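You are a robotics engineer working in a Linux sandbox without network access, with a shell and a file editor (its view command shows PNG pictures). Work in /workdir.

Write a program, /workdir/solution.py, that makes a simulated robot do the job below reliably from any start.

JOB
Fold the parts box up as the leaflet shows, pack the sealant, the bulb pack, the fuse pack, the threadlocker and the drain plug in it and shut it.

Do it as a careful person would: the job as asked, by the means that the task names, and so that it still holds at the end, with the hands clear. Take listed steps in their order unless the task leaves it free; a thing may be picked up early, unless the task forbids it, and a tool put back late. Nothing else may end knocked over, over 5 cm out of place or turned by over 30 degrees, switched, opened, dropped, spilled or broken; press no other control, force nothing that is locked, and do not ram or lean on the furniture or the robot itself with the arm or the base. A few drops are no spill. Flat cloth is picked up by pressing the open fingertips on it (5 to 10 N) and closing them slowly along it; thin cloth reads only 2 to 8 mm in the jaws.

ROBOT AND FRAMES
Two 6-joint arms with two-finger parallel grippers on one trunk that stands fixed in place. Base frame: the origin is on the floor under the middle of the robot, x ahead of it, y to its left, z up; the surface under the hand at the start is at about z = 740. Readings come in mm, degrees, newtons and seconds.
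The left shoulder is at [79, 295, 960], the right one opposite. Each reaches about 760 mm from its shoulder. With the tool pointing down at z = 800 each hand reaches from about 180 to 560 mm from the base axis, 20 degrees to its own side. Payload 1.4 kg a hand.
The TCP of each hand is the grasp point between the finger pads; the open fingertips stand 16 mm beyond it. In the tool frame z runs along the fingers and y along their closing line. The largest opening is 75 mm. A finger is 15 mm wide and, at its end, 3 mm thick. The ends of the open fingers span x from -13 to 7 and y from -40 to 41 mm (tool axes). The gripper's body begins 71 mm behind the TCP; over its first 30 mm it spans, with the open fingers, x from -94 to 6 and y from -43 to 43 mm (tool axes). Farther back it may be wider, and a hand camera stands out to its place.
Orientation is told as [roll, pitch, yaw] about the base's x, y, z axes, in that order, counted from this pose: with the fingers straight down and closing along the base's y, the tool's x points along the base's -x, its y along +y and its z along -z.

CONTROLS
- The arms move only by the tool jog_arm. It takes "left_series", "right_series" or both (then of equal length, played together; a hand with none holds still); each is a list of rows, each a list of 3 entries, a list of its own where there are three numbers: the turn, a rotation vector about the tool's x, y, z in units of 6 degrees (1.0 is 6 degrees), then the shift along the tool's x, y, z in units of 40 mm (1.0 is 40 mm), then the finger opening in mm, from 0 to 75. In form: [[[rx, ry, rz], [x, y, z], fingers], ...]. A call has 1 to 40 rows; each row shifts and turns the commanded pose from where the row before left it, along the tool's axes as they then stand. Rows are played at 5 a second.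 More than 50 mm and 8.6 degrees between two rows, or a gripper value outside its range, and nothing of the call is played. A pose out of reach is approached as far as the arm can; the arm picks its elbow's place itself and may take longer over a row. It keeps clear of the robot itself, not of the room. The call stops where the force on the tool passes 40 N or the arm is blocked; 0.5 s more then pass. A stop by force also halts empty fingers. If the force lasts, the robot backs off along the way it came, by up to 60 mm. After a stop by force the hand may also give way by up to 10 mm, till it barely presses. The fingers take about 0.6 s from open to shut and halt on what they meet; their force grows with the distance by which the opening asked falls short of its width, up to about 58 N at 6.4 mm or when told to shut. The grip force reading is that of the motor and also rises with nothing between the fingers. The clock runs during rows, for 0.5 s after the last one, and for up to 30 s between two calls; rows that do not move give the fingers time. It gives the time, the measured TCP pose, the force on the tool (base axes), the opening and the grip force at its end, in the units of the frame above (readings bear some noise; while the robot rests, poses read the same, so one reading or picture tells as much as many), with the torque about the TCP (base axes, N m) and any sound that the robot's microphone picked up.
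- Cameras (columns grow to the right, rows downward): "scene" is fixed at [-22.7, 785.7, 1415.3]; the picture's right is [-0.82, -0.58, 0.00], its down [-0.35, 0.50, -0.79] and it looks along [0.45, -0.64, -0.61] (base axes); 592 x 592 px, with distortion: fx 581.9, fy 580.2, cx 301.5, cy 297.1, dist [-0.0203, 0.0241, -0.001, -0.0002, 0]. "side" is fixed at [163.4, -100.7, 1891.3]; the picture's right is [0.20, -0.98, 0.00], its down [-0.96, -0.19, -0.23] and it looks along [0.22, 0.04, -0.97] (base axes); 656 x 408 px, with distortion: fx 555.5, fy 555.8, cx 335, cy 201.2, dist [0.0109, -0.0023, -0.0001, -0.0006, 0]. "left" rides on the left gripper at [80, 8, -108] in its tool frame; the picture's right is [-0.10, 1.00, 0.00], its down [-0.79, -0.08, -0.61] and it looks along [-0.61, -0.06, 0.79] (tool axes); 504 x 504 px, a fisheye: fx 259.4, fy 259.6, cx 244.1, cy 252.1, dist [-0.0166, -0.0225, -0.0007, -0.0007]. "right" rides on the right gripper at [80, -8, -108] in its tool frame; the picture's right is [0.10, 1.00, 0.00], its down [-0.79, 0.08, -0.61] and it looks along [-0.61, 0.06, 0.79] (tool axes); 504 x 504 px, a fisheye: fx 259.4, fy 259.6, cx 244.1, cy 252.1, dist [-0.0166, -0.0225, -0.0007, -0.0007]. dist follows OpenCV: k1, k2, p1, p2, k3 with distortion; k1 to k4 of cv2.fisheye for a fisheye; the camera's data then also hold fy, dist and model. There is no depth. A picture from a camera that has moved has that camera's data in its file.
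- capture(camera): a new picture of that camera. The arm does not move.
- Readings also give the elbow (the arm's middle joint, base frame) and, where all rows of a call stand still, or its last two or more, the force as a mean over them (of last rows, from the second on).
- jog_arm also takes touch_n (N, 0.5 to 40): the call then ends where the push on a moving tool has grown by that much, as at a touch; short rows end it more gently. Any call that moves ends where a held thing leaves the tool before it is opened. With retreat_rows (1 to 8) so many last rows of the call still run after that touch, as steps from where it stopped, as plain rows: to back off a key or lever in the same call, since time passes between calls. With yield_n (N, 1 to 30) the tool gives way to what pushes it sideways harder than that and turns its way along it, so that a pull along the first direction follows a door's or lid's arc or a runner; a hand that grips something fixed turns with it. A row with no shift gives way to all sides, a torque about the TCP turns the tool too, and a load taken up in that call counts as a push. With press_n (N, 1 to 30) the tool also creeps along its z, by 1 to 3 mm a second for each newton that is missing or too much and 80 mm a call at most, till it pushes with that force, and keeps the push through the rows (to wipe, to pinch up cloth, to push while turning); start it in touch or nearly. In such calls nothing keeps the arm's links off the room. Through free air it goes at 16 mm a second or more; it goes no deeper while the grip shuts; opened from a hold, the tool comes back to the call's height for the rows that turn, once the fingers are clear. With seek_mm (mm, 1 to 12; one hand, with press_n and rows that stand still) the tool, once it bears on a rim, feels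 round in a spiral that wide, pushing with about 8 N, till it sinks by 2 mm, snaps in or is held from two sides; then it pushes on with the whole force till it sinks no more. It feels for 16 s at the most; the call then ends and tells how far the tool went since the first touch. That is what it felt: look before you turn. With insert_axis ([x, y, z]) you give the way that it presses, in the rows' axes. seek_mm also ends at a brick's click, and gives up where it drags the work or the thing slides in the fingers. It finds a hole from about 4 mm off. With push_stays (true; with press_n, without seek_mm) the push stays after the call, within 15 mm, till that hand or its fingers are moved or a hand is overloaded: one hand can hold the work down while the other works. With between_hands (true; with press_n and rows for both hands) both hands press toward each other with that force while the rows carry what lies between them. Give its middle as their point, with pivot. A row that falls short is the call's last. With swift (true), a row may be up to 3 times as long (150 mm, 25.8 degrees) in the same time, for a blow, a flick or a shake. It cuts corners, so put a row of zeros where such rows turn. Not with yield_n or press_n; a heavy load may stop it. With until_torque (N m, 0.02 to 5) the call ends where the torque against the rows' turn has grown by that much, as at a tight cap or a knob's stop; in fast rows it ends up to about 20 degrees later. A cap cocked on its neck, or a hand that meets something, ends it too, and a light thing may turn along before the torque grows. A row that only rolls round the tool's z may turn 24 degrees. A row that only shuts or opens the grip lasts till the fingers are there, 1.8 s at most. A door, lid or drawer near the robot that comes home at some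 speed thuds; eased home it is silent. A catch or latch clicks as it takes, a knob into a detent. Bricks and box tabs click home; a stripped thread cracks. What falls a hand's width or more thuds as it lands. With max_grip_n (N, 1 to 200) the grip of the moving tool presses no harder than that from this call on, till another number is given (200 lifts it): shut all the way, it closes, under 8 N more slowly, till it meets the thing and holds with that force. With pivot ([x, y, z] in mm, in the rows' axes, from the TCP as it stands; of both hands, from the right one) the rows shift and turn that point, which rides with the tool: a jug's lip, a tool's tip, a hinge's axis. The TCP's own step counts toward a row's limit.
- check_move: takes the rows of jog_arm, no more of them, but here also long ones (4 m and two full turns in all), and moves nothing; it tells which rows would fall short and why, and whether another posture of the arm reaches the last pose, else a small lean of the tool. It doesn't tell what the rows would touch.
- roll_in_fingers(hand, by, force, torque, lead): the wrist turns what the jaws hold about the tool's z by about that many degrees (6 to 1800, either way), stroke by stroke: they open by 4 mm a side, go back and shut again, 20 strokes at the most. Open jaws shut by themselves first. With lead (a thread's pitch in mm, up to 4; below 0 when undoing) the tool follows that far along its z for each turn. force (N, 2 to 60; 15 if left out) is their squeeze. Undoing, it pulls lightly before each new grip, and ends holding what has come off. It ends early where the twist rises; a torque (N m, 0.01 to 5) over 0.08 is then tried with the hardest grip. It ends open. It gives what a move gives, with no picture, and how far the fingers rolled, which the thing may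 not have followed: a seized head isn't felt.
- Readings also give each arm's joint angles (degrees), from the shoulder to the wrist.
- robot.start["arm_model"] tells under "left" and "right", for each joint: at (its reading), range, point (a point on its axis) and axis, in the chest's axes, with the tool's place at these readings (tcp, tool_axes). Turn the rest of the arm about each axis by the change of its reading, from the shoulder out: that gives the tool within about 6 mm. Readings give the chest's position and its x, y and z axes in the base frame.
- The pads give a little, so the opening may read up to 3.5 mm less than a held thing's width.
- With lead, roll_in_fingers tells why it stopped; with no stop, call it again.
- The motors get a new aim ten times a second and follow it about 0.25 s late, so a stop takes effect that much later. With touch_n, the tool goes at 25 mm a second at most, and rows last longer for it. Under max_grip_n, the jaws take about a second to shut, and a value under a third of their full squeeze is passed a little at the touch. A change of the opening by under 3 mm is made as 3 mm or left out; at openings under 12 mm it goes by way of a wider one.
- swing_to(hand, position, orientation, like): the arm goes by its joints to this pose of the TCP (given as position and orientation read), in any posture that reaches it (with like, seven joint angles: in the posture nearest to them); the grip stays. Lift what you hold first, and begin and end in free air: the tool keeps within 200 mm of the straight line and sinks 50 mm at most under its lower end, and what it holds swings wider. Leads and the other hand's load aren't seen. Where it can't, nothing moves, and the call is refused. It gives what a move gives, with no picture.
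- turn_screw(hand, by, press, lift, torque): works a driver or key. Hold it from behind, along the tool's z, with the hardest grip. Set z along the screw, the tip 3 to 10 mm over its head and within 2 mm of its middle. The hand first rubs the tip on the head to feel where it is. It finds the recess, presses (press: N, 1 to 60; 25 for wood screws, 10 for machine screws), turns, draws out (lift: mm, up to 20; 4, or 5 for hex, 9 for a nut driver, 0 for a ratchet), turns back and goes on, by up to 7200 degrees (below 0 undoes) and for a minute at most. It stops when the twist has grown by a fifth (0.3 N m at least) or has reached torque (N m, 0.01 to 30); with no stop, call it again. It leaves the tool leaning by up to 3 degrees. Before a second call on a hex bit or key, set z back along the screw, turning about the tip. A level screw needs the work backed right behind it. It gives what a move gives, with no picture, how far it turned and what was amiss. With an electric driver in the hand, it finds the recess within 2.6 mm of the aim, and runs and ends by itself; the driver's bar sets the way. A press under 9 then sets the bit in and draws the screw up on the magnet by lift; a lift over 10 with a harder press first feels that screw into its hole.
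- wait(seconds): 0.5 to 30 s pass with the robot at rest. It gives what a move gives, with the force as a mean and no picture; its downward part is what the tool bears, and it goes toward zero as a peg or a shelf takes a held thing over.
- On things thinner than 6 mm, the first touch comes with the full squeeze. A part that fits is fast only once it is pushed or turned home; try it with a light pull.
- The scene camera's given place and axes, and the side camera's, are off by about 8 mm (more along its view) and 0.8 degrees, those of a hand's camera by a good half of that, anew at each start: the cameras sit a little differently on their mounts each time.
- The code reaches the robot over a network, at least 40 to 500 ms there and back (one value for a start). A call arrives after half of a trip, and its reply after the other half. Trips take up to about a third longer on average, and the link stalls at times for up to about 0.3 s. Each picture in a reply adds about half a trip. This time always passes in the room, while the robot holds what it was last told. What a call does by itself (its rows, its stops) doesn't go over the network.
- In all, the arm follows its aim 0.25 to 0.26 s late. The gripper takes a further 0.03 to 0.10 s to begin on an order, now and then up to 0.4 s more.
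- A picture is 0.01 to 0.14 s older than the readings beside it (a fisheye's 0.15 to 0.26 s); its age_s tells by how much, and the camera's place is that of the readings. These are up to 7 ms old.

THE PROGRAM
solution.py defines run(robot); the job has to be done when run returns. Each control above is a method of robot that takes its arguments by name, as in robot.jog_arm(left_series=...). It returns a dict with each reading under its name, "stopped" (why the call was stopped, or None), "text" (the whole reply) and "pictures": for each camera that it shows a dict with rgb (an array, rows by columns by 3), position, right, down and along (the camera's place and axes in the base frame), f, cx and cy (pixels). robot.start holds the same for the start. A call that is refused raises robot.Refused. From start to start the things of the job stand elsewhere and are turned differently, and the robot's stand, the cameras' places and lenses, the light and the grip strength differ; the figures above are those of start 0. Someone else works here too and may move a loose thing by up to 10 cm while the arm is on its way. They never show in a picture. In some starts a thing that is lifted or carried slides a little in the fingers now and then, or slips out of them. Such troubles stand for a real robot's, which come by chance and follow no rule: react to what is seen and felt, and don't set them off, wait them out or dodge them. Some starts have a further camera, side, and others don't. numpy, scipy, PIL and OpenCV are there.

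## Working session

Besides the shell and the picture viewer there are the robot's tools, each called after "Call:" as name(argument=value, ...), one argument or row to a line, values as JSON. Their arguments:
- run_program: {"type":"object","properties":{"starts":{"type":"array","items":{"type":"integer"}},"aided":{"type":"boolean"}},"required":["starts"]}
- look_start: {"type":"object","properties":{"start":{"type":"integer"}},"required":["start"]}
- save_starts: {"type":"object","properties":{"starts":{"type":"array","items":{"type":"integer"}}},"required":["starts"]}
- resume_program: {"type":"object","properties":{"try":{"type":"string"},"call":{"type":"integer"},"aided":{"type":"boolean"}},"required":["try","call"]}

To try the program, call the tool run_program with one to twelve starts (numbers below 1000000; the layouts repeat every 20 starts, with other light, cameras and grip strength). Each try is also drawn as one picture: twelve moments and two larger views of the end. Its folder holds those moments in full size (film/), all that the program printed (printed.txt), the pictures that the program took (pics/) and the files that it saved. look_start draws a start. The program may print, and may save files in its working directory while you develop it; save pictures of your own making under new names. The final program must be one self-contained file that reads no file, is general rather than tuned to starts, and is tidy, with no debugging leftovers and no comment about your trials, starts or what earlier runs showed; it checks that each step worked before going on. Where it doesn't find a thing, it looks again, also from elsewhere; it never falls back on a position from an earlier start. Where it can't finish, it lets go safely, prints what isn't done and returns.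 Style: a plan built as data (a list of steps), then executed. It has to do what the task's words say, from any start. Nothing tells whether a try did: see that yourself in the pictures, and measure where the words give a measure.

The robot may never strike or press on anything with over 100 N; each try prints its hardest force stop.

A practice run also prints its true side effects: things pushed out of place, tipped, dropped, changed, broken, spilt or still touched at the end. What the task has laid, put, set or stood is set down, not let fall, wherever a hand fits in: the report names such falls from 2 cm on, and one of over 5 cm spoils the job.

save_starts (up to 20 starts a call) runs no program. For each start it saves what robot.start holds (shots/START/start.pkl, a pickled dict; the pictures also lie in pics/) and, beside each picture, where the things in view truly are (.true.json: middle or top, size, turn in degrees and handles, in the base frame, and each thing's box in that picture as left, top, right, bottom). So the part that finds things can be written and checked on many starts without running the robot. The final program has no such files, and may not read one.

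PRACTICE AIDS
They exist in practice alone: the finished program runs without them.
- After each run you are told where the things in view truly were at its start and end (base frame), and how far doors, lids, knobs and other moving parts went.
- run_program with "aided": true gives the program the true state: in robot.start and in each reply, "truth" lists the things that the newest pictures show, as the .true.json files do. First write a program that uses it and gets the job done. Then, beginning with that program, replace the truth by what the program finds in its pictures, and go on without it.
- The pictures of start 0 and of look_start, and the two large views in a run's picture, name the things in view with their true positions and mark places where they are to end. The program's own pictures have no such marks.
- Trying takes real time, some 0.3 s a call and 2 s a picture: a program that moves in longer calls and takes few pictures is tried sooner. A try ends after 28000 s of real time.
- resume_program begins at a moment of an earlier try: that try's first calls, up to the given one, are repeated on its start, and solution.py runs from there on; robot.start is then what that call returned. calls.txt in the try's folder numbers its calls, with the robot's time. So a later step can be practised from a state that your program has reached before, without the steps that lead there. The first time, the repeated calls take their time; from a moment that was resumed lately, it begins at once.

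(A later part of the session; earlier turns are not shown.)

Call:
resume_program(
  try="076_start10",
  call=147,
  aided=true,
)

```text
start 10: the program ran to its end; ended at 464 s after 32 calls; force stops 0; side effects: none; picture: runs/077_start10/film.png
truly, at the start (base frame, mm): parts box middle [468.0, -142.0, 741.0], turned 26.0 degrees; sealant middle [396.0, -414.0, 751.0], turned 17.0 degrees; parts box inside top [468.0, -140.0, 743.0], turned 26.0 degrees; bulb pack middle [552.0, -448.0, 751.0], turned 150.0 degrees; fuse pack middle [702.0, -467.0, 749.0], turned 85.0 degrees; threadlocker middle [547.0, 233.0, 750.0], turned -17.0 degrees; drain plug middle [670.0, 329.0, 751.0], turned -179.0 degrees; parts box lid flap middle [334.0, 138.0, 741.0], turned to 0.0 degrees (shut 90.0, open 0.0); parts box lid middle [377.0, 49.0, 741.0], turned to 0.0 degrees (shut 90.0, open 0.0); parts box left lid wing middle [269.0, 1.0, 741.0], turned to 0.0 degrees (shut 90.0, open 0.0); parts box right lid wing middle [481.0, 103.0, 741.0], turned to 0.0 degrees (shut 90.0, open 0.0); parts box back wall middle [421.0, -44.0, 741.0], turned to -0.0 degrees (shut 90.0, open 0.0); parts box left back ear middle [306.0, -100.0, 741.0], turned to 0.0 degrees (shut 90.0, open 0.0); parts box right back ear middle [537.0, 11.0, 741.0], turned to 0.0 degrees (shut 90.0, open 0.0); parts box left side middle [353.0, -197.0, 741.0], turned to 0.0 degrees (shut 90.0, open 0.0); parts box right side middle [584.0, -86.0, 741.0], turned to 0.0 degrees (shut 90.0, open 0.0)
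truly, at the end (base frame, mm): parts box middle [379.0, -28.0, 742.0], turned -1.0 degrees; sealant middle [396.0, -414.0, 751.0], turned 17.0 degrees; parts box inside top [379.0, -26.0, 743.0], turned -1.0 degrees; bulb pack middle [552.0, -448.0, 751.0], turned 150.0 degrees; fuse pack middle [702.0, -467.0, 749.0], turned 85.0 degrees; threadlocker middle [548.0, 428.0, 750.0], turned 0.0 degrees; drain plug middle [670.0, 329.0, 751.0], turned -179.0 degrees; parts box left front ear middle [250.0, -132.0, 749.0], turned to 0.1 degrees (shut 90.0, open 0.0); parts box left side middle [252.0, -25.0, 749.0], turned to 16.1 degrees (shut 90.0, open 0.0); parts box front wall middle [376.0, -136.0, 742.0], turned to 0.1 degrees (shut 90.0, open 0.0); parts box wall top middle [376.0, -166.0, 742.0], turned to 2.1 degrees (shut 90.0, open 0.0); parts box inner wall middle [375.0, -193.0, 752.0], turned to 21.1 degrees (shut 90.0, open 0.0); parts box left back ear middle [255.0, 83.0, 749.0], turned to 0.7 degrees (shut 90.0, open 0.0); parts box back wall middle [382.0, 81.0, 741.0], turned to -0.0 degrees (shut 90.0, open 0.0); parts box lid flap middle [387.0, 281.0, 749.0], turned to 18.5 degrees (shut 90.0, open 0.0); parts box right side middle [478.0, -30.0, 768.0], turned to 94.9 degrees (shut 90.0, open 0.0)
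truly, parts that move: parts box lid flap turns from 90 (shut) to 0 (open) degrees: 0 at the start, 0 to 46.1 on the way, 18.5 at the end; parts box lid turns from 90 (shut) to 0 (open) degrees: 0 at the start, 0 to 0 on the way, 0 at the end; parts box left lid wing turns from 90 (shut) to 0 (open) degrees: 0 at the start, 0 to 42.9 on the way, 17.3 at the end; parts box right lid wing turns from 90 (shut) to 0 (open) degrees: 0 at the start, 0 to 45.2 on the way, 18.3 at the end; parts box back wall turns from 90 (shut) to 0 (open) degrees: -0 at the start, -0.1 to 0.1 on the way, -0 at the end; parts box left back ear turns from 90 (shut) to 0 (open) degrees: 0 at the start, 0 to 0.7 on the way, 0.7 at the end; parts box right back ear turns from 90 (shut) to 0 (open) degrees: 0 at the start, -72.5 to 0.5 on the way, -41.1 at the end; parts box left side turns from 90 (shut) to 0 (open) degrees: 0 at the start, 0 to 40.7 on the way, 16.1 at the end
down: in -7.7 z0.6 out 7.2 z-3.5 w68.4 g0 F6,27 -> 0.0 #153
shut: in -8.6 z0.5 out -3.2 z-3.2 w59.0 g16 F9,26 -> 0.8 #155
3: in -8.8 z0.7 out -3.2 z0.2 w59.0 g15 F10,24 -> 4.4 #157
6: in -9.0 z0.5 out -3.5 z2.7 w59.0 g14 F9,24 -> 7.6 #159
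9: in -9.6 z0.9 out -4.5 z6.5 w58.8 g16 F9,26 -> 11.5 #161
12: in -9.9 z1.1 out -5.3 z9.0 w58.5 g15 F9,25 -> 14.6 #163
12: in -10.0 z1.2 out -5.5 z9.2 w58.5 g15 F9,25 -> 14.6 #165
12: in -10.1 z1.2 out -5.6 z9.2 w58.5 g14 F9,25 -> 14.6 #167
18: in -10.8 z1.0 out -7.8 z15.2 w58.2 g16 F7,25 -> 18.3 #169
24: in -11.3 z1.1 out -11.0 z20.6 w57.2 g12 F11,25 -> 24.8 #171
30: in -3.5 z1.2 out -13.0 z23.1 w49.1 g15 F9,24 -> 28.1 #173
36: in -3.8 z1.5 out -16.4 z27.9 w48.6 g16 F10,24 -> 34.7 #175
42: in -4.4 z1.4 out -19.9 z31.8 w48.6 g16 F11,23 -> 40.7 #177
end: in -8.2 z50.3 out -0.6 z83.9 w69.7 g0 F-4,-1 -> 16.1 #179
fails [] left None t 463
```

```bash
cd /workdir; cat > solution.py <<'EOF'
import sys; sys.path.insert(0,'/workdir/dev')
from ck1 import *
def run(robot): dev_run(robot,resume=('076_start10',147),plan=lambda job:probe(job,stages=[tuple(np.arange(a+1,a+7,1.)) for a in range(0,42,6)]),finish=False)
EOF
python -c "import solution"
```

```text
(no output)
```

Call:
resume_program(
  try="076_start10",
  call=147,
  aided=true,
)

```text
start 10: the program ran to its end; ended at 456 s after 20 calls; force stops 0; side effects: none; picture: runs/078_start10/film.png
truly, at the start (base frame, mm): parts box middle [468.0, -142.0, 741.0], turned 26.0 degrees; sealant middle [396.0, -414.0, 751.0], turned 17.0 degrees; parts box inside top [468.0, -140.0, 743.0], turned 26.0 degrees; bulb pack middle [552.0, -448.0, 751.0], turned 150.0 degrees; fuse pack middle [702.0, -467.0, 749.0], turned 85.0 degrees; threadlocker middle [547.0, 233.0, 750.0], turned -17.0 degrees; drain plug middle [670.0, 329.0, 751.0], turned -179.0 degrees; parts box lid flap middle [334.0, 138.0, 741.0], turned to 0.0 degrees (shut 90.0, open 0.0); parts box lid middle [377.0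, 49.0, 741.0], turned to 0.0 degrees (shut 90.0, open 0.0); parts box left lid wing middle [269.0, 1.0, 741.0], turned to 0.0 degrees (shut 90.0, open 0.0); parts box right lid wing middle [481.0, 103.0, 741.0], turned to 0.0 degrees (shut 90.0, open 0.0); parts box back wall middle [421.0, -44.0, 741.0], turned to -0.0 degrees (shut 90.0, open 0.0); parts box left back ear middle [306.0, -100.0, 741.0], turned to 0.0 degrees (shut 90.0, open 0.0); parts box right back ear middle [537.0, 11.0, 741.0], turned to 0.0 degrees (shut 90.0, open 0.0); parts box left side middle [353.0, -197.0, 741.0], turned to 0.0 degrees (shut 90.0, open 0.0); parts box right side middle [584.0, -86.0, 741.0], turned to 0.0 degrees (shut 90.0, open 0.0)
truly, at the end (base frame, mm): parts box middle [378.0, -28.0, 742.0], turned -2.0 degrees; sealant middle [396.0, -414.0, 751.0], turned 17.0 degrees; parts box inside top [378.0, -26.0, 743.0], turned -2.0 degrees; bulb pack middle [552.0, -448.0, 751.0], turned 150.0 degrees; fuse pack middle [702.0, -467.0, 749.0], turned 85.0 degrees; threadlocker middle [548.0, 428.0, 750.0], turned 0.0 degrees; drain plug middle [670.0, 329.0, 751.0], turned -179.0 degrees; parts box left front ear middle [247.0, -132.0, 745.0], turned to 0.1 degrees (shut 90.0, open 0.0); parts box left side middle [250.0, -24.0, 745.0], turned to 7.1 degrees (shut 90.0, open 0.0); parts box front wall middle [375.0, -136.0, 742.0], turned to 0.1 degrees (shut 90.0, open 0.0); parts box wall top middle [374.0, -166.0, 742.0], turned to 2.1 degrees (shut 90.0, open 0.0); parts box inner wall middle [373.0, -193.0, 752.0], turned to 21.1 degrees (shut 90.0, open 0.0); parts box left back ear middle [253.0, 83.0, 745.0], turned to 0.7 degrees (shut 90.0, open 0.0);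 parts box lid flap middle [386.0, 281.0, 749.0], turned to 18.5 degrees (shut 90.0, open 0.0); parts box back wall middle [381.0, 81.0, 742.0], turned to 0.0 degrees (shut 90.0, open 0.0); parts box right side middle [477.0, -30.0, 768.0], turned to 95.0 degrees (shut 90.0, open 0.0)
truly, parts that move: parts box lid flap turns from 90 (shut) to 0 (open) degrees: 0 at the start, 0 to 18.5 on the way, 18.5 at the end; parts box lid turns from 90 (shut) to 0 (open) degrees: 0 at the start, 0 to 0 on the way, 0 at the end; parts box left lid wing turns from 90 (shut) to 0 (open) degrees: 0 at the start, 0 to 17.3 on the way, 17.3 at the end; parts box right lid wing turns from 90 (shut) to 0 (open) degrees: 0 at the start, 0 to 18.3 on the way, 18.3 at the end; parts box back wall turns from 90 (shut) to 0 (open) degrees: -0 at the start, -0 to -0 on the way, 0 at the end; parts box left back ear turns from 90 (shut) to 0 (open) degrees: 0 at the start, 0 to 0.7 on the way, 0.7 at the end; parts box right back ear turns from 90 (shut) to 0 (open) degrees: 0 at the start, -41.1 to 0 on the way, -41.1 at the end; parts box left side turns from 90 (shut) to 0 (open) degrees: 0 at the start, 0 to 24.6 on the way, 7.1 at the end
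down: in -7.8 z0.4 out 7.0 z-3.9 w68.4 g0 F6,27 -> 0.0 #153
shut: in -8.9 z0.5 out -3.1 z-3.4 w59.3 g15 F9,24 -> 0.3 #155
6.0: in -9.0 z0.8 out -3.5 z3.1 w59.0 g14 F9,24 -> 7.5 #157
12.0: in -9.9 z0.7 out -5.4 z9.0 w58.5 g15 F11,25 -> 14.5 #159
18.0: in -10.8 z1.1 out -7.8 z15.2 w58.2 g13 F9,24 -> 17.7 #161
24.0: in -11.5 z0.8 out -10.7 z20.5 w57.7 g14 F10,26 -> 24.6 #163
30.0: in -11.3 z1.1 out -34.8 z14.4 w32.8 g0 F5,19 -> 7.1 #165
end: in -7.6 z51.1 out 5.2 z71.1 w69.2 g0 F-3,-0 -> 7.1 #167
fails [] left None t 455
```

```bash
cd /workdir; cat > solution.py <<'EOF'
import sys; sys.path.insert(0,'/workdir/dev')
from ck1 import *
def run(robot): dev_run(robot,resume=('076_start10',147),plan=lambda job:probe(job,grip=24,press=32,stages=[tuple(np.arange(a+2,a+7,2.)) for a in range(0,42,6)]),finish=False)
EOF
python -c "import solution"
```

```text
(no output)
```

Call:
resume_program(
  try="076_start10",
  call=147,
  aided=true,
)

```text
start 10: the program ran to its end; ended at 459 s after 24 calls; force stops 0; side effects: none; picture: runs/079_start10/film.png
truly, at the start (base frame, mm): parts box middle [468.0, -142.0, 741.0], turned 26.0 degrees; sealant middle [396.0, -414.0, 751.0], turned 17.0 degrees; parts box inside top [468.0, -140.0, 743.0], turned 26.0 degrees; bulb pack middle [552.0, -448.0, 751.0], turned 150.0 degrees; fuse pack middle [702.0, -467.0, 749.0], turned 85.0 degrees; threadlocker middle [547.0, 233.0, 750.0], turned -17.0 degrees; drain plug middle [670.0, 329.0, 751.0], turned -179.0 degrees; parts box lid flap middle [334.0, 138.0, 741.0], turned to 0.0 degrees (shut 90.0, open 0.0); parts box lid middle [377.0, 49.0, 741.0], turned to 0.0 degrees (shut 90.0, open 0.0); parts box left lid wing middle [269.0, 1.0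, 741.0], turned to 0.0 degrees (shut 90.0, open 0.0); parts box right lid wing middle [481.0, 103.0, 741.0], turned to 0.0 degrees (shut 90.0, open 0.0); parts box back wall middle [421.0, -44.0, 741.0], turned to -0.0 degrees (shut 90.0, open 0.0); parts box left back ear middle [306.0, -100.0, 741.0], turned to 0.0 degrees (shut 90.0, open 0.0); parts box right back ear middle [537.0, 11.0, 741.0], turned to 0.0 degrees (shut 90.0, open 0.0); parts box left side middle [353.0, -197.0, 741.0], turned to 0.0 degrees (shut 90.0, open 0.0); parts box right side middle [584.0, -86.0, 741.0], turned to 0.0 degrees (shut 90.0, open 0.0)
truly, at the end (base frame, mm): parts box middle [380.0, -27.0, 742.0], turned -1.0 degrees; sealant middle [396.0, -414.0, 751.0], turned 17.0 degrees; parts box inside top [380.0, -25.0, 743.0], turned -1.0 degrees; bulb pack middle [552.0, -448.0, 751.0], turned 150.0 degrees; fuse pack middle [702.0, -467.0, 749.0], turned 85.0 degrees; threadlocker middle [548.0, 428.0, 750.0], turned 0.0 degrees; drain plug middle [670.0, 329.0, 751.0], turned -179.0 degrees; parts box left front ear middle [251.0, -132.0, 749.0], turned to 0.1 degrees (shut 90.0, open 0.0); parts box left side middle [253.0, -25.0, 749.0], turned to 16.5 degrees (shut 90.0, open 0.0); parts box front wall middle [378.0, -135.0, 742.0], turned to 0.1 degrees (shut 90.0, open 0.0); parts box wall top middle [377.0, -165.0, 742.0], turned to 2.1 degrees (shut 90.0, open 0.0); parts box inner wall middle [377.0, -192.0, 752.0], turned to 21.1 degrees (shut 90.0, open 0.0); parts box left back ear middle [255.0, 83.0, 749.0], turned to 0.7 degrees (shut 90.0, open 0.0); parts box lid flap middle [386.0, 281.0, 749.0], turned to 18.5 degrees (shut 90.0, open 0.0); parts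 box back wall middle [382.0, 81.0, 742.0], turned to 0.0 degrees (shut 90.0, open 0.0); parts box right side middle [479.0, -29.0, 768.0], turned to 94.7 degrees (shut 90.0, open 0.0)
truly, parts that move: parts box lid flap turns from 90 (shut) to 0 (open) degrees: 0 at the start, 0 to 18.5 on the way, 18.5 at the end; parts box lid turns from 90 (shut) to 0 (open) degrees: 0 at the start, 0 to 0 on the way, 0 at the end; parts box left lid wing turns from 90 (shut) to 0 (open) degrees: 0 at the start, 0 to 17.3 on the way, 17.3 at the end; parts box right lid wing turns from 90 (shut) to 0 (open) degrees: 0 at the start, 0 to 18.3 on the way, 18.3 at the end; parts box back wall turns from 90 (shut) to 0 (open) degrees: -0 at the start, -0 to -0 on the way, 0 at the end; parts box left back ear turns from 90 (shut) to 0 (open) degrees: 0 at the start, 0 to 0.7 on the way, 0.7 at the end; parts box right back ear turns from 90 (shut) to 0 (open) degrees: 0 at the start, -41.1 to 0 on the way, -41.1 at the end; parts box left side turns from 90 (shut) to 0 (open) degrees: 0 at the start, 0 to 41.2 on the way, 16.5 at the end
down: in -7.8 z0.0 out 7.1 z-4.3 w68.4 g0 F7,31 -> 0.0 #153
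shut: in -8.9 z0.2 out -3.1 z-3.8 w59.3 g21 F11,30 -> 0.6 #155
6.0: in -9.0 z0.4 out -3.5 z2.9 w59.0 g19 F10,29 -> 7.9 #157
12.0: in -10.2 z0.5 out -5.3 z8.5 w58.8 g20 F11,28 -> 14.8 #159
18.0: in -11.1 z0.6 out -8.1 z15.0 w58.2 g20 F9,32 -> 20.2 #161
24.0: in -4.3 z0.9 out -12.1 z18.4 w48.9 g21 F7,28 -> 23.7 #163
30.0: in -5.3 z0.9 out -14.9 z22.6 w48.9 g20 F10,27 -> 29.2 #165
36.0: in -5.8 z0.6 out -17.9 z26.9 w48.9 g20 F10,27 -> 35.5 #167
42.0: in -6.4 z0.2 out -21.4 z30.4 w48.9 g20 F11,28 -> 41.2 #169
end: in -6.9 z50.7 out 0.7 z84.3 w69.7 g0 F-3,-1 -> 16.5 #171
fails [] left None t 458
```

```bash
cd /workdir/dev; K=2 python cracks.py flap,IW,FWi,FS 074 075 076 | cut -c1-200 | awk '{printf "%s;  ", $0} NR%3==0{print ""}'
```

```text
inner wall;  074.1   -5.8 -27.8 dz36.4 w46 g14 F  9 -> 24;  074.2   -6.2 -28.0 dz36.3 w46 g13 F 10 -> 22;  
074.3   -6.9 -27.8 dz37.9 w48 g 5 F  7 -> 24;  074.4   -4.6 -26.5 dz37.2 w47 g 9 F  8 -> 24;  074.5   -5.2 -27.2 dz36.7 w47 g14 F  8 -> 23;  
074.6   -8.5 -28.9 dz38.1 w49 g 3 F  6 -> 22;  075.10  -4.3 -26.1 dz37.0 w47 g 6 F  9 -> 23;  075.15  -6.3 -26.2 dz39.4 w50 g12 F  7 -> 23;  
075.18  -5.3 -27.4 dz36.9 w47 g 7 F 10 -> 24;  075.3   -5.2 -26.1 dz38.0 w48 g 4 F  9 -> 23;  075.5   -6.1 -27.9 dz36.5 w47 g 7 F  8 -> 23;  
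076.10  -2.9 -25.3 dz36.5 w46 g15 F 11 -> 23;  076.18  -6.6 -26.5 dz39.6 w50 g10 F  8 -> 24;  076.5   -6.6 -28.6 dz36.4 w46 g16 F  8 -> 23;  
far side;  074.1  -17.0 -41.4 dz22.7 w37 g 0 F  6 -> 14;  074.2  -14.1 -30.1 dz31.2 w49 g15 F  9 -> 16;  
074.3  -10.6 -27.0 dz31.9 w49 g14 F  9 -> 18;  074.4  -11.7 -28.7 dz31.4 w48 g13 F  9 -> 18;  074.5  -11.0 -27.5 dz31.7 w49 g15 F  9 -> 18;  
074.6  -12.6 -29.2 dz31.4 w48 g13 F  7 -> 18;  075.10 -11.9 -28.0 dz31.6 w49 g14 F  8 -> 17;  075.15 -14.5 -30.5 dz31.6 w49 g15 F  7 -> 17;  
075.18  -8.0 -24.8 dz31.7 w48 g14 F  8 -> 17;  075.3  -10.5 -26.9 dz31.8 w49 g14 F  8 -> 18;  075.5   -9.7 -37.6 dz21.3 w33 g 0 F  5 -> 14;  
076.10 -11.0 -27.5 dz31.6 w49 g16 F  9 -> 18;  076.18  -9.5 -26.0 dz31.9 w49 g15 F 10 -> 17;  076.5  -10.9 -27.0 dz31.7 w49 g14 F  8 -> 17;  
far wing;  074.1  -10.1 -25.3 dz26.5 w40 g17 F  7 -> 19;  074.2  -12.2 -27.2 dz26.3 w41 g16 F  9 -> 18;  
074.3  -10.7 -25.2 dz26.9 w41 g15 F  6 -> 18;  074.4   -8.2 -23.5 dz26.9 w41 g16 F  7 -> 20;  074.5  -11.2 -25.7 dz26.6 w41 g14 F 11 -> 18;  
074.6   -9.5 -24.0 dz27.3 w42 g 8 F  8 -> 20;  075.10 -16.3 -53.4 dz 6.5 w11 g 0 F  3 -> 7;  075.10  -9.8 -24.3 dz26.6 w41 g16 F  9 -> 22;  
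075.15 -10.7 -24.9 dz26.3 w41 g14 F  6 -> 18;  075.18 -10.9 -25.8 dz26.8 w41 g12 F  7 -> 19;  075.3  -10.7 -25.2 dz27.0 w41 g14 F  8 -> 19;  
075.5   -9.1 -24.0 dz26.8 w41 g15 F  8 -> 18;  076.10 -11.6 -26.5 dz26.3 w41 g15 F  9 -> 18;  076.18  -9.4 -24.3 dz26.9 w41 g11 F 10 -> 18;  
076.5   -9.5 -24.7 dz26.7 w41 g15 F  8 -> 18;  flap;  074.1   -3.6 -18.4 dz27.5 w41 g16 F  6 -> 20;  
074.2   -2.3 -16.6 dz27.7 w41 g14 F  4 -> 19;  074.3   -7.5 -19.0 dz30.2 w45 g 8 F  6 -> 22;  074.4   -3.2 -18.1 dz27.7 w41 g10 F  6 -> 21;  
074.5   -3.5 -17.5 dz27.7 w41 g 8 F  6 -> 20;  074.6   -4.6 -18.3 dz28.2 w42 g 7 F  6 -> 20;  075.10  -4.0 -18.5 dz27.4 w41 g16 F  7 -> 18;  
075.15  -2.8 -16.7 dz27.9 w42 g 7 F  6 -> 19;  075.18  -3.5 -17.7 dz27.8 w41 g15 F  7 -> 19;  075.3   -2.2 -17.0 dz27.6 w41 g 8 F  5 -> 20;  
075.5   -3.9 -17.5 dz28.8 w42 g 4 F  9 -> 21;  076.10  -2.5 -17.1 dz27.5 w41 g16 F  7 -> 18;  076.18  -2.9 -17.1 dz27.8 w41 g16 F  7 -> 18;  
076.5   -2.5 -16.8 dz27.7 w41 g14 F  4 -> 20;  
```

```bash
cd /workdir/dev; python - <<'EOF'
from ed import *
sub('p6','angle=45, press=27, inward=0.14','angle=45, press=30, inward=0.13')
sub('p6','still=4, max_grip_n=17)','still=4, max_grip_n=25)')
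cut('p6','        rolls = [*np.arange(0.5','        self.bench.move(arm, rolled(angle, tight','''        self.bench.move(arm, *(rolled(by, tight, force=press, command=0) for by in range(3, angle + 1, 3)), step=12)
''')
sub('p8','angle=42, inward=0.25','angle=42, inward=0.22')
sub('p8','angle=42, inward=0.27','angle=42, inward=0.22')
EOF
python step.py 076_start10 18 0 | cut -c1-180;  python step.py 076_start10 16 0 | cut -c1-180 | tail -14; grep -A3 "^\[18\]" ../runs/076_start10/notes.txt
```

```text
320 raise_hand:1247 l 8 [  9.9 228.4  65.7] [-13.5 228.8  65.8] miss [-1, 0, -4] F [2, -1, -3] w 23.4 0.1   
321 go_to:1105 l 26 [-58.6 366.4 199.9] [-58.4 352.1 199.3] miss [-1, -1, 0] F [-1, -1, -2] w 14.3 0.1   
322 approach:1214 r 9 [ -9.4 143.6  81.9] [ 14.5 143.3  82. ] miss [3, 3, 4] F [-4, -3, 0] w 23.9 0.0   
323 cap r true [380, -32] -1 est [380.6 -28.5 740.1] {'FBE': 87, 'NBE': 86, 'FWi': 18, 'NWi': 17, 'FS': 91, 'NS': 90, 'flap': 18}
324 press_card:1329 r 4 [ -9.3 144.7  17.8] [ 14.6 144.3  17.8] miss [3, 4, 3] F [-1, -1, 2] w 23.9 0.1   
325 press_card:1330 r 7 [-13.7 140.6   1.7] [ 10.2 140.3   1.5] miss [-2, 0, -3] F [-1, -2, 23] w 23.9 0.0   
326 approach:1214 l 27 [-86.  251.9  51.8] [-152.3  252.1   52. ] miss [-2, 4, -4] F [2, 2, 0] w 66.3 0.0   
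327 cap l true [380, -32] -1 est [379.  -33.7 739.8] {'NWi': 17, 'FBE': 87, 'NBE': 86, 'flap': 18, 'FWi': 18, 'FS': 91, 'NS': 90}
328 approach:1219 l 1 [-84.9 252.4  51.4] [-151.2  252.3   51.8] miss [-1, 4, -4] F [-3, 0, 0] w 66.3 0.0   
329 fold_over:1415 l 4 [-89.3 252.7   6. ] [-155.2  252.4    7.2] miss [-5, 4, -3] F [-1, 1, 5] w 66.0 0.1   
330 fold_over:1416 l 12 [-32.2 251.8  40.9] [-98.8 252.1  41.9] miss [-3, 4, -1] F [-8, -1, 4] w 66.6 2.0   
331 fold_over:1418 l 2 [-17.9 251.9  39.5] [-84.5 252.4  38.3] miss [6, 4, -1] F [-8, -1, 4] w 66.6 1.3   
332 fold_over:1418 l 1 [-18.6 251.6  39.3] [-84.9 251.9  38. ] miss [5, 3, -1] F [0, 1, 2] w 66.3 0.7   
333 fold_over:1418 l 1 [-20.2 251.4  38.4] [-86.8 251.2  37.6] miss [3, 3, -1] F [-3, 1, 2] w 66.6 1.9   
334 fold_over:1418 l 2 [-21.9 248.1  32.9] [-88.4 247.9  34.6] miss [-7, 0, -2] F [-7, 0, 1] w 66.6 1.7   
335 fold_over:1418 l 1 [-20.8 247.9  33.6] [-87.3 248.2  34.9] miss [-6, 0, -2] F [-3, 1, -1] w 66.6 2.0   
336 fold_over:1418 l 1 [-20.3 248.3  33.6] [-86.9 248.3  34.8] miss [-6, 0, -2] F [-5, 1, -3] w 66.6 1.0   
337 fold_over:1418 l 2 [-13.6 248.1  28.9] [-80.1 247.9  30.7] miss [-7, 0, -1] F [-7, 1, 5] w 66.6 1.0   
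338 fold_over:1418 l 1 [-10.1 248.8  27.5] [-76.7 248.9  28.8] miss [-4, 1, -2] F [-8, -1, 2] w 66.6 1.8   
339 fold_over:1418 l 1 [ -7.6 247.8  30. ] [-74.2 248.   30.4] miss [-1, 0, 0] F [-1, 1, 0] w 66.6 1.9   
340 fold_over:1420 l 8 [ 26.2 261.1  11.9] [-39.7 263.6   4.7] miss [24, 14, -9] F [-6, -1, 7] w 66.3 0.9   
342 fold_over:1426 l 16 [-49.1 250.4  77.4] [-115.4  250.6   77.7] miss [-2, 2, -3] F [0, 0, -2] w 66.3 0.0   
343 cap l true [380, -32] -1 est [379.4 -34.2 738.9] {'NWi': 67, 'FBE': 87, 'NBE': 86, 'flap': 18, 'FWi': 18, 'FS': 91, 'NS': 90}
344 look_down_on_box:1194 l 12 [-22.5 303.8 167.1] [-34.7 296.3 167. ] miss [-2, 1, -3] F [0, -1, -2] w 14.3 0.0   
345 cap l true [380, -32] -1 est [382.4 -30.5 739.6] {'FBE': 87, 'NBE': 86, 'NWi': 67, 'FWi': 18, 'FS': 91, 'NS': 90, 'flap': 18}
294 roll_front:1525 r 2 [  0.8 -57.6  20. ] [  0.9 -82.6  20. ] miss [1, -1, 0] F [-3, -2, 5] w 25.0 2.3   
295 roll_front:1526 r 6 [ -0.5 -46.2   2.3] [ -0.4 -86.1   5.1] miss [0, 5, -3] F [-3, -2, 5] w 40.0 1.5   
296 hook_tabs:1537 r 5 [ -0.5 -57.1   5.4] [ -0.5 -82.7   7.5] miss [0, 0, 1] F [-3, -4, 3] w 25.7 19.9   
297 hook_tabs:1538 r 5 [ -0.2 -73.1   7.6] [ -0.2 -81.9   8.3] miss [0, -3, 2] F [3, 0, 3] w 8.8 53.9   
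298 hook_tabs:1539 r 2 [  0.7 -74.2   4.2] [  0.8 -83.6   4.7] miss [1, -1, -4] F [3, 1, 1] w 9.4 13.3   
299 hook_tabs:1541 r 4 [ -1.2 -73.3   5.3] [ -1.1 -85.4   7. ] miss [-1, 1, -2] F [-4, -6, 7] w 12.2 14.5   
300 hook_tabs:1541 r 3 [ -1.1 -72.8  10.2] [ -1.  -86.7  13.4] miss [-1, 3, 4] F [-2, -6, 9] w 14.3 14.2   
301 hook_tabs:1541 r 3 [ -1.  -73.    4.3] [ -0.9 -92.6  10.6] miss [-1, 3, 0] F [-3, -6, 8] w 20.5 17.5   
302 hook_tabs:1542 r 6 [ -2.1 -72.9   4.6] [  -1.6 -104.7   16. ] miss [-2, -13, -4] F [2, 2, 2] w 33.8 0.1 stopped in row 1 (right hand): the force on the tool passed   
303 hook_tabs:1542 l 4 [  9.2 233.7   1.7] [-14.2 233.6   1.9] miss [-4, 2, -4] F [-1, 0, 21] w 23.4 0.1   
304 back_off:1112 r 3 [ -2.3 -70.    4.5] [  -1.7 -116.8   21.9] miss [-1, -5, 3] F [-1, -2, 2] w 49.9 0.1   
305 back_off:1116 r 6 [ -0.5 -38.3  63.8] [ -0.5 -85.7  79.5] miss [-1, 3, -4] F [0, -1, -2] w 49.9 0.0   
306 raise_hand:1247 l 8 [ 11.9 234.2  65.6] [-11.5 234.2  65.7] miss [-1, 2, -4] F [0, 0, -3] w 23.4 0.0   
307 cap r true [380, -32] -1 est [378.4 -31.8 741.3] {'IW': 179, 'FW': 90, 'flap': 18, 'FFE': 90, 'NFE': 90, 'FS': 91, 'NS': 90}
[18] @319 t865 fold up the near wing [381, -31] -1
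  #323 ok 139/0.96 e [1, 4]
  #343 ok 129/0.97 NWi68(67)
  #345 ok 137/0.92 e [2, 1] NWi68(67)
--
[18] @345 t922 fold up the near wing [382, -31] -1
  #360 ok 133/0.86 NWi99(98)
[19] @360 t947 fold up the far wing [380, -34] -1
  #373 ok 94/0.95 FWi99(99)
```

```bash
cd /workdir/dev; python - <<'EOF'
from ed import *
sub('p6','''        self.bench.move(arm, squeezing(-20, 25, 0, 11, 34), squeezing(0, 15, 0, 14, 50), max_grip_n=200)
''','''        self.bench.move(arm, squeezing(-20, 19, 0, 13, 24), still=1, max_grip_n=200)
        self.bench.move(arm, squeezing(-20, 25, 0, 17, 34), squeezing(0, 15, 0, 17, 50))
''')
EOF
for r in 076_start5 075_start3 075_start15; do python step.py $r 18 0 | grep fold_over | cut -c1-180 | sed 's/fold_over:1//; s/\[[^]]*\] //' ; done
```

```text
316 415 l 4 [-156.5  250.1    8. ] miss [-7, 2, -4] F [0, 1, 4] w 65.7 0.0   
317 416 l 12 [-93.4 252.4  40.4] miss [1, 4, -1] F [-9, -2, 0] w 65.9 2.1   
318 418 l 1 [-85.5 252.7  38.7] miss [4, 4, 0] F [-8, 0, 3] w 65.9 1.7   
319 418 l 1 [-85.  252.1  38.5] miss [5, 4, 0] F [-4, 0, 3] w 65.9 1.0   
320 418 l 1 [-87.2 250.   38.1] miss [3, 2, -1] F [-1, 2, 3] w 65.9 1.4   
321 418 l 2 [-86.6 249.   35.2] miss [-6, 1, -2] F [-6, 1, 4] w 65.9 1.2   
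322 418 l 1 [-84.8 248.4  34.2] miss [-4, 0, -2] F [-4, 1, 2] w 65.9 1.8   
323 418 l 1 [-83.7 249.8  34.6] miss [-3, 2, -2] F [-2, 2, -1] w 65.9 2.1   
324 418 l 2 [-80.  248.8  31.4] miss [-7, 1, 0] F [-4, 2, 3] w 65.9 1.2   
325 418 l 1 [-77.2 249.1  29.9] miss [-4, 1, -1] F [-4, 1, 3] w 65.9 2.0   
326 418 l 1 [-77.  248.8  30.1] miss [-4, 0, -1] F [-3, 2, 1] w 65.9 2.0   
327 420 l 8 [-60.4 254.6   8.7] miss [4, 6, -8] F [-8, -3, 10] w 65.9 1.6   
329 426 l 16 [-115.3  247.2   79. ] miss [-2, -1, -2] F [0, 2, -2] w 65.7 0.1   
310 395 l 4 [-156.3  251.7    7.9] miss [-6, 3, -3] F [-1, 2, 8] w 65.6 0.1   
311 396 l 12 [-116.8  253.8   39. ] miss [-18, 5, -3] F [-7, 0, 3] w 66.4 3.0   
312 398 l 2 [-112.6  253.7   39.4] miss [-23, 6, -3] F [-9, 0, 5] w 66.2 2.9   
313 398 l 2 [-79.7 252.   37. ] miss [10, 3, -1] F [-8, 0, 0] w 66.0 2.7   
314 398 l 1 [-78.1 250.6  39.7] miss [12, 2, 2] F [1, 1, -2] w 66.0 1.5   
315 398 l 2 [-73.2 249.5  36. ] miss [7, 1, 1] F [-7, 1, 3] w 66.0 0.8   
316 398 l 1 [-75.  247.8  35.2] miss [6, 0, 0] F [0, 2, 3] w 65.8 0.7   
317 398 l 1 [-75.5 247.9  35.3] miss [5, 0, 0] F [-2, 0, 2] w 65.8 0.3   
318 398 l 2 [-76.6 248.   31.2] miss [-4, 0, 0] F [-4, -1, 4] w 65.8 0.1   
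319 398 l 1 [-75.2 248.1  30.6] miss [-2, 0, 0] F [-2, 0, 5] w 66.0 1.2   
320 400 l 8 [-59.8 255.1   9.8] miss [4, 6, -7] F [-7, -2, 11] w 66.0 2.2   
322 406 l 16 [-114.7  249.3   79.4] miss [-2, 1, -2] F [1, 1, -2] w 65.8 0.0   
311 395 l 4 [-156.2  252.8    6.9] miss [-6, 4, -5] F [-2, 1, 4] w 66.4 0.2   
312 396 l 12 [-116.1  254.    37.1] miss [-17, 6, -5] F [-11, 2, 3] w 67.1 3.8   
313 398 l 2 [-112.   254.    37.8] miss [-22, 6, -5] F [-12, 0, 6] w 67.1 2.9   
314 398 l 2 [-77.8 251.6  36.4] miss [13, 3, -1] F [-4, 0, -2] w 67.0 2.4   
315 398 l 1 [-74.2 250.7  36.8] miss [16, 2, 0] F [-2, 2, 1] w 66.8 1.2   
316 398 l 2 [-74.6 249.5  36. ] miss [6, 1, 1] F [-4, 3, 2] w 66.6 0.8   
317 398 l 1 [-75.5 248.7  36.2] miss [6, 1, 1] F [-4, 1, 2] w 66.8 1.3   
318 398 l 1 [-80.6 246.9  37.2] miss [0, -1, 1] F [0, 0, 2] w 66.6 1.0   
319 398 l 2 [-81.9 247.4  31.9] miss [-9, -1, 0] F [-3, -1, 3] w 66.6 1.4   
320 398 l 1 [-81.1 247.1  31.2] miss [-8, -1, 0] F [-3, 1, 4] w 66.8 1.3   
321 398 l 1 [-79.  247.8  30.2] miss [-6, -1, -1] F [-6, 0, 4] w 66.8 0.8   
322 400 l 8 [-61.1 254.3   8.5] miss [3, 6, -8] F [-7, -3, 9] w 66.8 1.4   
324 406 l 16 [-115.3  249.5   78.5] miss [-2, 1, -3] F [1, 1, -2] w 66.4 0.1   
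```

```bash
cd /workdir/dev; python - <<'EOF'
from ed import *
sub('p6','(radius, max(radius, length - 14))','(radius, length - 13.5)')
sub('p8','along=25, yaw=-90, pitch=38, peak=162, press=15','along=18, yaw=-90, pitch=38, peak=162, press=16')
EOF
sed -n '/^\[21\]/,$p' ../runs/076_start5/notes.txt | cut -c1-200; python placed.py 076
```

```text
[21] @367 t868 pack the sealant [385, -28] 1
  #371 seal 0.51 at [753, -245] e[5, -3] -2
  #376 seal 0.72 at [611, -304] e[2, -2] -5
  #379 seal 0.57 at [609, -302] e[0, 0] 1
  #388 ok 170/0.90 e [1, 4]
[22] @397 t939 pack the bulb pack [385, -24] 1
  #399 bulb 0.67 at [501, -416] e[-2, -3] -1
  #401 bulb 0.65 at [501, -417] e[-2, -4] -1
  #410 ok 126/0.89 e [-1, 4]
[23] @419 t977 pack the fuse pack [383, -24] 1
  #421 fuse 0.79 at [656, -155] e[4, -2] -0
  #437 fuse 0.80 at [562, -385] e[0, -2] -0
  #439 fuse 0.81 at [559, -386] e[-3, -3] -0
[24] @457 t1039 pack the threadlocker [384, -25] 1
  #460 thre 0.56 at [728, 465] e[0, 3] -6
  #465 thre 0.65 at [624, 474] e[1, 0] -2
  #467 thre 0.70 at [625, 477] e[2, 2] -2
  #472 thre 0.67 at [488, 415] e[1, 2] -3
  #474 thre 0.59 at [488, 415] e[1, 2] -1
[25] @492 t1126 pack the drain plug [384, -29] 0
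  #494 drai 0.72 at [559, 408] e[0, 3] 0
  ! While trying to pack the drain plug: the fingers do not get down beside the drain plug.
  FAILED
[25] @499 t1139 pack the drain plug [384, -29] 0
  #501 drai 0.74 at [561, 406] e[2, 1] 0
[26] @519 t1171 lift the lid [384, -30] 0
  #535 ok 131/0.80 e [-1, 2] BW16
[27] @535 t1209 fold up the back wall [383, -27] 0
  #541 ok 94/0.61 e [-2, 5] BW39
[28] @541 t1230 tuck the lid in [382, -24] 0
     scores [42, 45]
  #576 ok 97/0.63 e [2, -3] BW83 lid55(77) flap70(88)
     scores [70, 3]
  #578 ok 127/0.92 e [3, -1] BW88 lid75(77)
  FAILED
[28] @578 t1296 tuck the lid in [387, -29] 0
  ! While trying to tuck the lid in: the flap does not go in behind the front wall.
     scores [90, 81]
  #614 ok 131/0.72 e [2, -4] BW88 lid89(57)~3
[29] @614 t1352 press the lid home [386, -32] 0
  #617 NO 75/0.58 e [4, -1]
  #619 NO 24/0.14 e [-2, -57]
  #621 NO 11/0.05 e [-4, -59]
  #621 NO 23/0.10 e [-4, -49]
  #621 NO 43/0.20 e [-2, -41]
  ! While trying to press the lid home: the box does not look as it should.
     scores [-27, 14]
  #624 NO 55/0.53 e [-9, -41] BW59(60)~7 lid55(56)~7
     scores [5, 22]
  #626 NO 28/0.33 e [7, -32] BW79(63)~5 lid17(60)~5 flap70(80)
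     scores [49, 69]
  #628 ok 114/0.77 e [3, -1] BW63(45) lid28(56)
     scores [15, 80]
  #630 ok 141/0.84 e [1, -5] BW52(48) lid39(46)
  FAILED
[28] @630 t1394 tuck the lid in [389, -15] -5
     scores [83, 31]
  #670 ok 141/0.85 e [1, -2] BW88 lid89(88)
[29] @670 t1463 press the lid home [377, -39] 0
     scores [85, 47]
  #679 ok 149/0.85 e [2, -3] BW88 lid91(92)
076_start10 se#403[-1,-1]z87 *se#412[-1,0] bu#423[0,-1]z84 *bu#432[-3,-2] fu#450[2,5]z86 *fu#459[2,1] th#471[-3,5]z69 *th#480[-2,-2] dr#491[-4,5]z70 *dr#500[1,-1]
076_start5 se#388[-3,-5]z80 *se#397[-1,3] bu#410[-1,-1]z82 *bu#419[-2,2] fu#448[2,-2]z84 *fu#457[2,0] th#483[-5,4]z78 *th#492[-2,0] dr#510[-4,3]z75 *dr#519[-2,1] *se#628[0,-4]w10 *th#642[0,-4]
```

```bash
cd /workdir/dev; python step.py 076_start5 25 0 | cut -c1-170 | head -12;  python step.py 076_start5 28 0 | cut -c1-170 | sed 's/shut_lid:1//'
```

```text
493 go_over:1769 l 18 [194.8 470.9  56.7] [166.7 422.9  55. ] miss [1, 4, 2] F [2, 0, 1] w 55.7 0.1   
494 cap l true [384, -27] 0 est [384.2 -29.3 740. ] {'flap': 65, 'FWi': 98, 'NFE': 90, 'FW': 90, 'IW': 179, 'FFE': 90}
495 lower:1781 l 2 [183.7 455.1  38.5] [161.2 416.7  37.6] miss [-4, 0, -4] F [10, 3, -1] w 44.5 0.1   
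496 lower:1781 l 2 [194.2 456.4  42. ] [171.8 417.9  41.4] miss [6, 1, 9] F [4, 0, 0] w 44.5 0.1   
497 back_off:1111 l 1 [185.3 456.6  33.7] [162.9 418.1  32.9] miss [-3, 1, 0] F [8, 3, -1] w 44.5 0.1   
498 back_off:1112 l 3 [187.6 462.4  33.2] [159.3 413.6  32.2] miss [-3, 2, 0] F [0, -1, 0] w 56.4 0.0   
499 back_off:1112 r 3 [ -56.4 -286.2  200.1] [ -56.4 -312.2  200.1] miss [-1, 1, 0] F [-1, 1, -1] w 26.0 0.1   
542 ungrip_front:1343 r 3 [ 30.9 -64.4  27.4] [ 30.9 -96.3  27.6] miss [1, -2, 0] F [-2, -1, -1] w 31.9 0.1   
543 ungrip_front:1344 r 7 [ 31.2 -63.3  87.6] [ 31.2 -95.2  87.8] miss [1, -1, -2] F [0, 0, -2] w 31.9 0.0   
544 go_to:1105 l 17 [-52.6 358.8 199.9] [-52.8 344.6 199.5] miss [-2, -2, 0] F [0, 1, -1] w 14.2 0.1   
545 approach:1214 r 19 [ 40.5 -95.   94.3] [  40.6 -103.1   83. ] miss [1, 0, -1] F [1, -1, 1] w 13.9 0.1   
546 cap r true [384, -28] 0 est [384.4 -27.8 738. ] {'FFE': 90, 'FW': 90, 'IW': 179, 'NFE': 90, 'FS': 90, 'flap': 65, 'NS': 90, 'FBE': 89}
547 approach:1219 r 1 [ 39.4 -95.5  93.5] [  39.4 -103.6   82.2] miss [-1, -1, -1] F [-5, 1, 1] w 13.9 0.0   
548 press_front:1353 r 4 [ 38.7 -78.9  60.8] [ 38.6 -87.   49.4] miss [-1, -1, -2] F [1, 0, 2] w 13.9 0.0   
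549 press_front:1354 r 9 [ 38.5 -79.3  51. ] [ 38.5 -88.2  38.5] miss [-2, -2, -4] F [1, -2, 18] w 15.4 6.9   
550 612 l 15 [ -3.3 234.2 107.3] [ -3.3 225.1 118.2] miss [-3, 2, -5] F [-1, 0, 2] w 14.2 0.0   
551 613 l 18 [-13.7  64.8 161.6] [-13.7  55.5 172.3] miss [-4, -3, -8] F [-3, 3, 0] w 14.2 0.0   
552 614 l 6 [-19.    5.3 129.7] [-19.   -4.9 139.6] miss [-4, 0, -11] F [-7, 5, 1] w 14.2 0.0   
553 615 l 6 [-18.7   2.2 121.3] [-30.6 -42.8 159.1] miss [-3, 6, -15] F [-3, 5, 0] w 59.9 0.5   
554 615 l 1 [-16.8  -3.8 131.6] [-29.4 -47.4 170.7] miss [-2, 1, -4] F [0, 1, -3] w 59.9 0.0   
555 615 l 1 [-15.8  -6.3 135.7] [-28.8 -49.1 175.4] miss [-1, -1, 0] F [1, 1, -1] w 59.9 0.5   
556 615 l 5 [-15.4  -6.8 137.1] [-22.7 -61.7 159.4] miss [-1, -5, 5] F [-3, 3, 0] w 59.7 0.2   
557 615 l 1 [-14.4  -4.3 135.5] [-21.4 -59.4 157.2] miss [1, -2, 3] F [-2, 3, 2] w 59.7 0.1   
558 615 l 1 [-13.6  -3.3 134.8] [-20.6 -58.5 156.3] miss [1, -1, 2] F [1, 0, 2] w 59.7 0.1   
559 615 l 2 [-15.2  -3.8 131. ] [-19.4 -61.9 144.6] miss [0, -3, 0] F [-2, 2, 0] w 59.9 0.4   
560 615 l 1 [-15.   -2.  129.3] [-19.3 -60.2 142.9] miss [0, -2, -2] F [4, -5, 2] w 59.9 0.0   
561 615 l 2 [-16.7   7.  126.8] [-18.3 -47.  130.6] miss [-2, 8, -1] F [-5, 3, 1] w 54.1 0.9   
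562 615 l 1 [-17.    4.4 125.2] [-18.6 -49.5 129.1] miss [-2, 6, -3] F [1, -2, 2] w 54.1 0.5   
563 615 l 1 [-16.5   2.8 123.7] [-18.1 -51.1 128.1] miss [-1, 4, -4] F [5, -7, 2] w 54.1 0.3   
564 615 l 3 [-17.7   1.4 123.1] [-18.4 -47.1 123.7] miss [-3, 4, 4] F [-5, 5, 1] w 48.5 1.2   
565 615 l 1 [-17.3  -1.9 117.5] [-17.9 -50.4 118.1] miss [-2, 1, -2] F [-4, 1, 2] w 48.5 1.7   
566 619 l 4 [-17.7  -2.8 104. ] [-17.1 -58.7 101.7] miss [-3, 1, 1] F [-3, 0, 2] w 56.0 1.2   
567 619 l 1 [-17.4  -3.2 102.9] [-16.9 -59.1 100.6] miss [-2, 1, 0] F [-3, -1, 5] w 56.0 1.1   
568 621 l 4 [-16.   -1.1  89.8] [-14.3 -65.3  85.3] miss [-1, -1, 2] F [-7, 5, 2] w 64.4 0.9   
569 621 l 4 [-13.9   0.4  84. ] [-10.4 -69.9  73.9] miss [1, -2, 8] F [-5, 4, 5] w 71.1 1.1   
570 621 l 1 [-13.9   0.4  83.1] [-10.3 -69.8  72.7] miss [1, -2, 7] F [-4, 3, 9] w 71.1 1.3   
571 626 l 7 [-13.7  -1.4  83.7] [-20.4 -70.9 106.5] miss [2, -3, 10] F [0, -1, 9] w 73.5 0.6   
572 626 l 1 [-13.5  -2.9  82.8] [-20.5 -72.4 105.7] miss [2, -4, 9] F [-8, 8, 9] w 73.5 0.1   
573 626 l 3 [-13.4  -5.3  82. ] [-20.9 -74.6 104.9] miss [1, -4, 18] F [-5, 4, 20] w 73.3 0.0   
574 626 l 1 [-13.3  -4.6  81.2] [-20.6 -73.8 104.3] miss [2, -4, 17] F [-5, 4, 25] w 73.3 0.3   
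575 628 l 10 [-15.9 -53.9 112.3] [-16.  -76.3 111.7] miss [-6, 0, -11] F [-4, 6, -1] w 22.4 0.0   
576 cap l true [384, -28] 0 est [386.  -30.7 739.3] {'FFE': 90, 'FW': 90, 'flap': 88, 'IW': 179, 'lid': 77, 'NFE': 90, 'FWi': 97, 'FS': 90}
577 look_down_on_box:1194 l 25 [  4.7  20.8 185.5] [ -8.8  15.8 185.5] miss [-2, -2, -12] F [2, -2, 0] w 14.4 0.1   
578 cap l true [384, -28] 0 est [387.2 -28.9 740.7] {'FFE': 90, 'FW': 90, 'flap': 88, 'IW': 179, 'FWi': 97, 'lid': 77, 'FS': 90, 'NFE': 90}
```

```bash
cd /workdir/dev; python - <<'EOF'
from ed import *
sub('p7','opening)], times=1, trim=trim)','opening)], within=7, times=2, trim=trim)')
EOF
cat cr.py; python cr.py 520 076_start5:541 076_start5:576 076_start5:578 076_start5:614 076_start5:617 076_start5:628
```

```text
"""cr.py W run:call ... : centre crops of hand pictures"""
from lg import *
C={}
def L_(run):
    if run not in C: C[run]=load2(run)
    return C[run]
if __name__=='__main__':
    W=int(sys.argv[1]);ims=[]
    for a in sys.argv[2:]:
        run,i,*full=a.split(':');L=L_(run);i=int(i)
        while L[i][0]!='capture': i+=1
        im=view_at(L[i]).lens['rgb'][::-1,::-1,::-1]
        m=cv2.resize(im if full else im[170:470,100:400],(W,W),interpolation=cv2.INTER_CUBIC).copy();cv2.putText(m,f'{run[-7:]}:{i}',(5,18),0,.6,(0,255,255),2);ims.append(m)
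    sheet(ims,1600//W)
```

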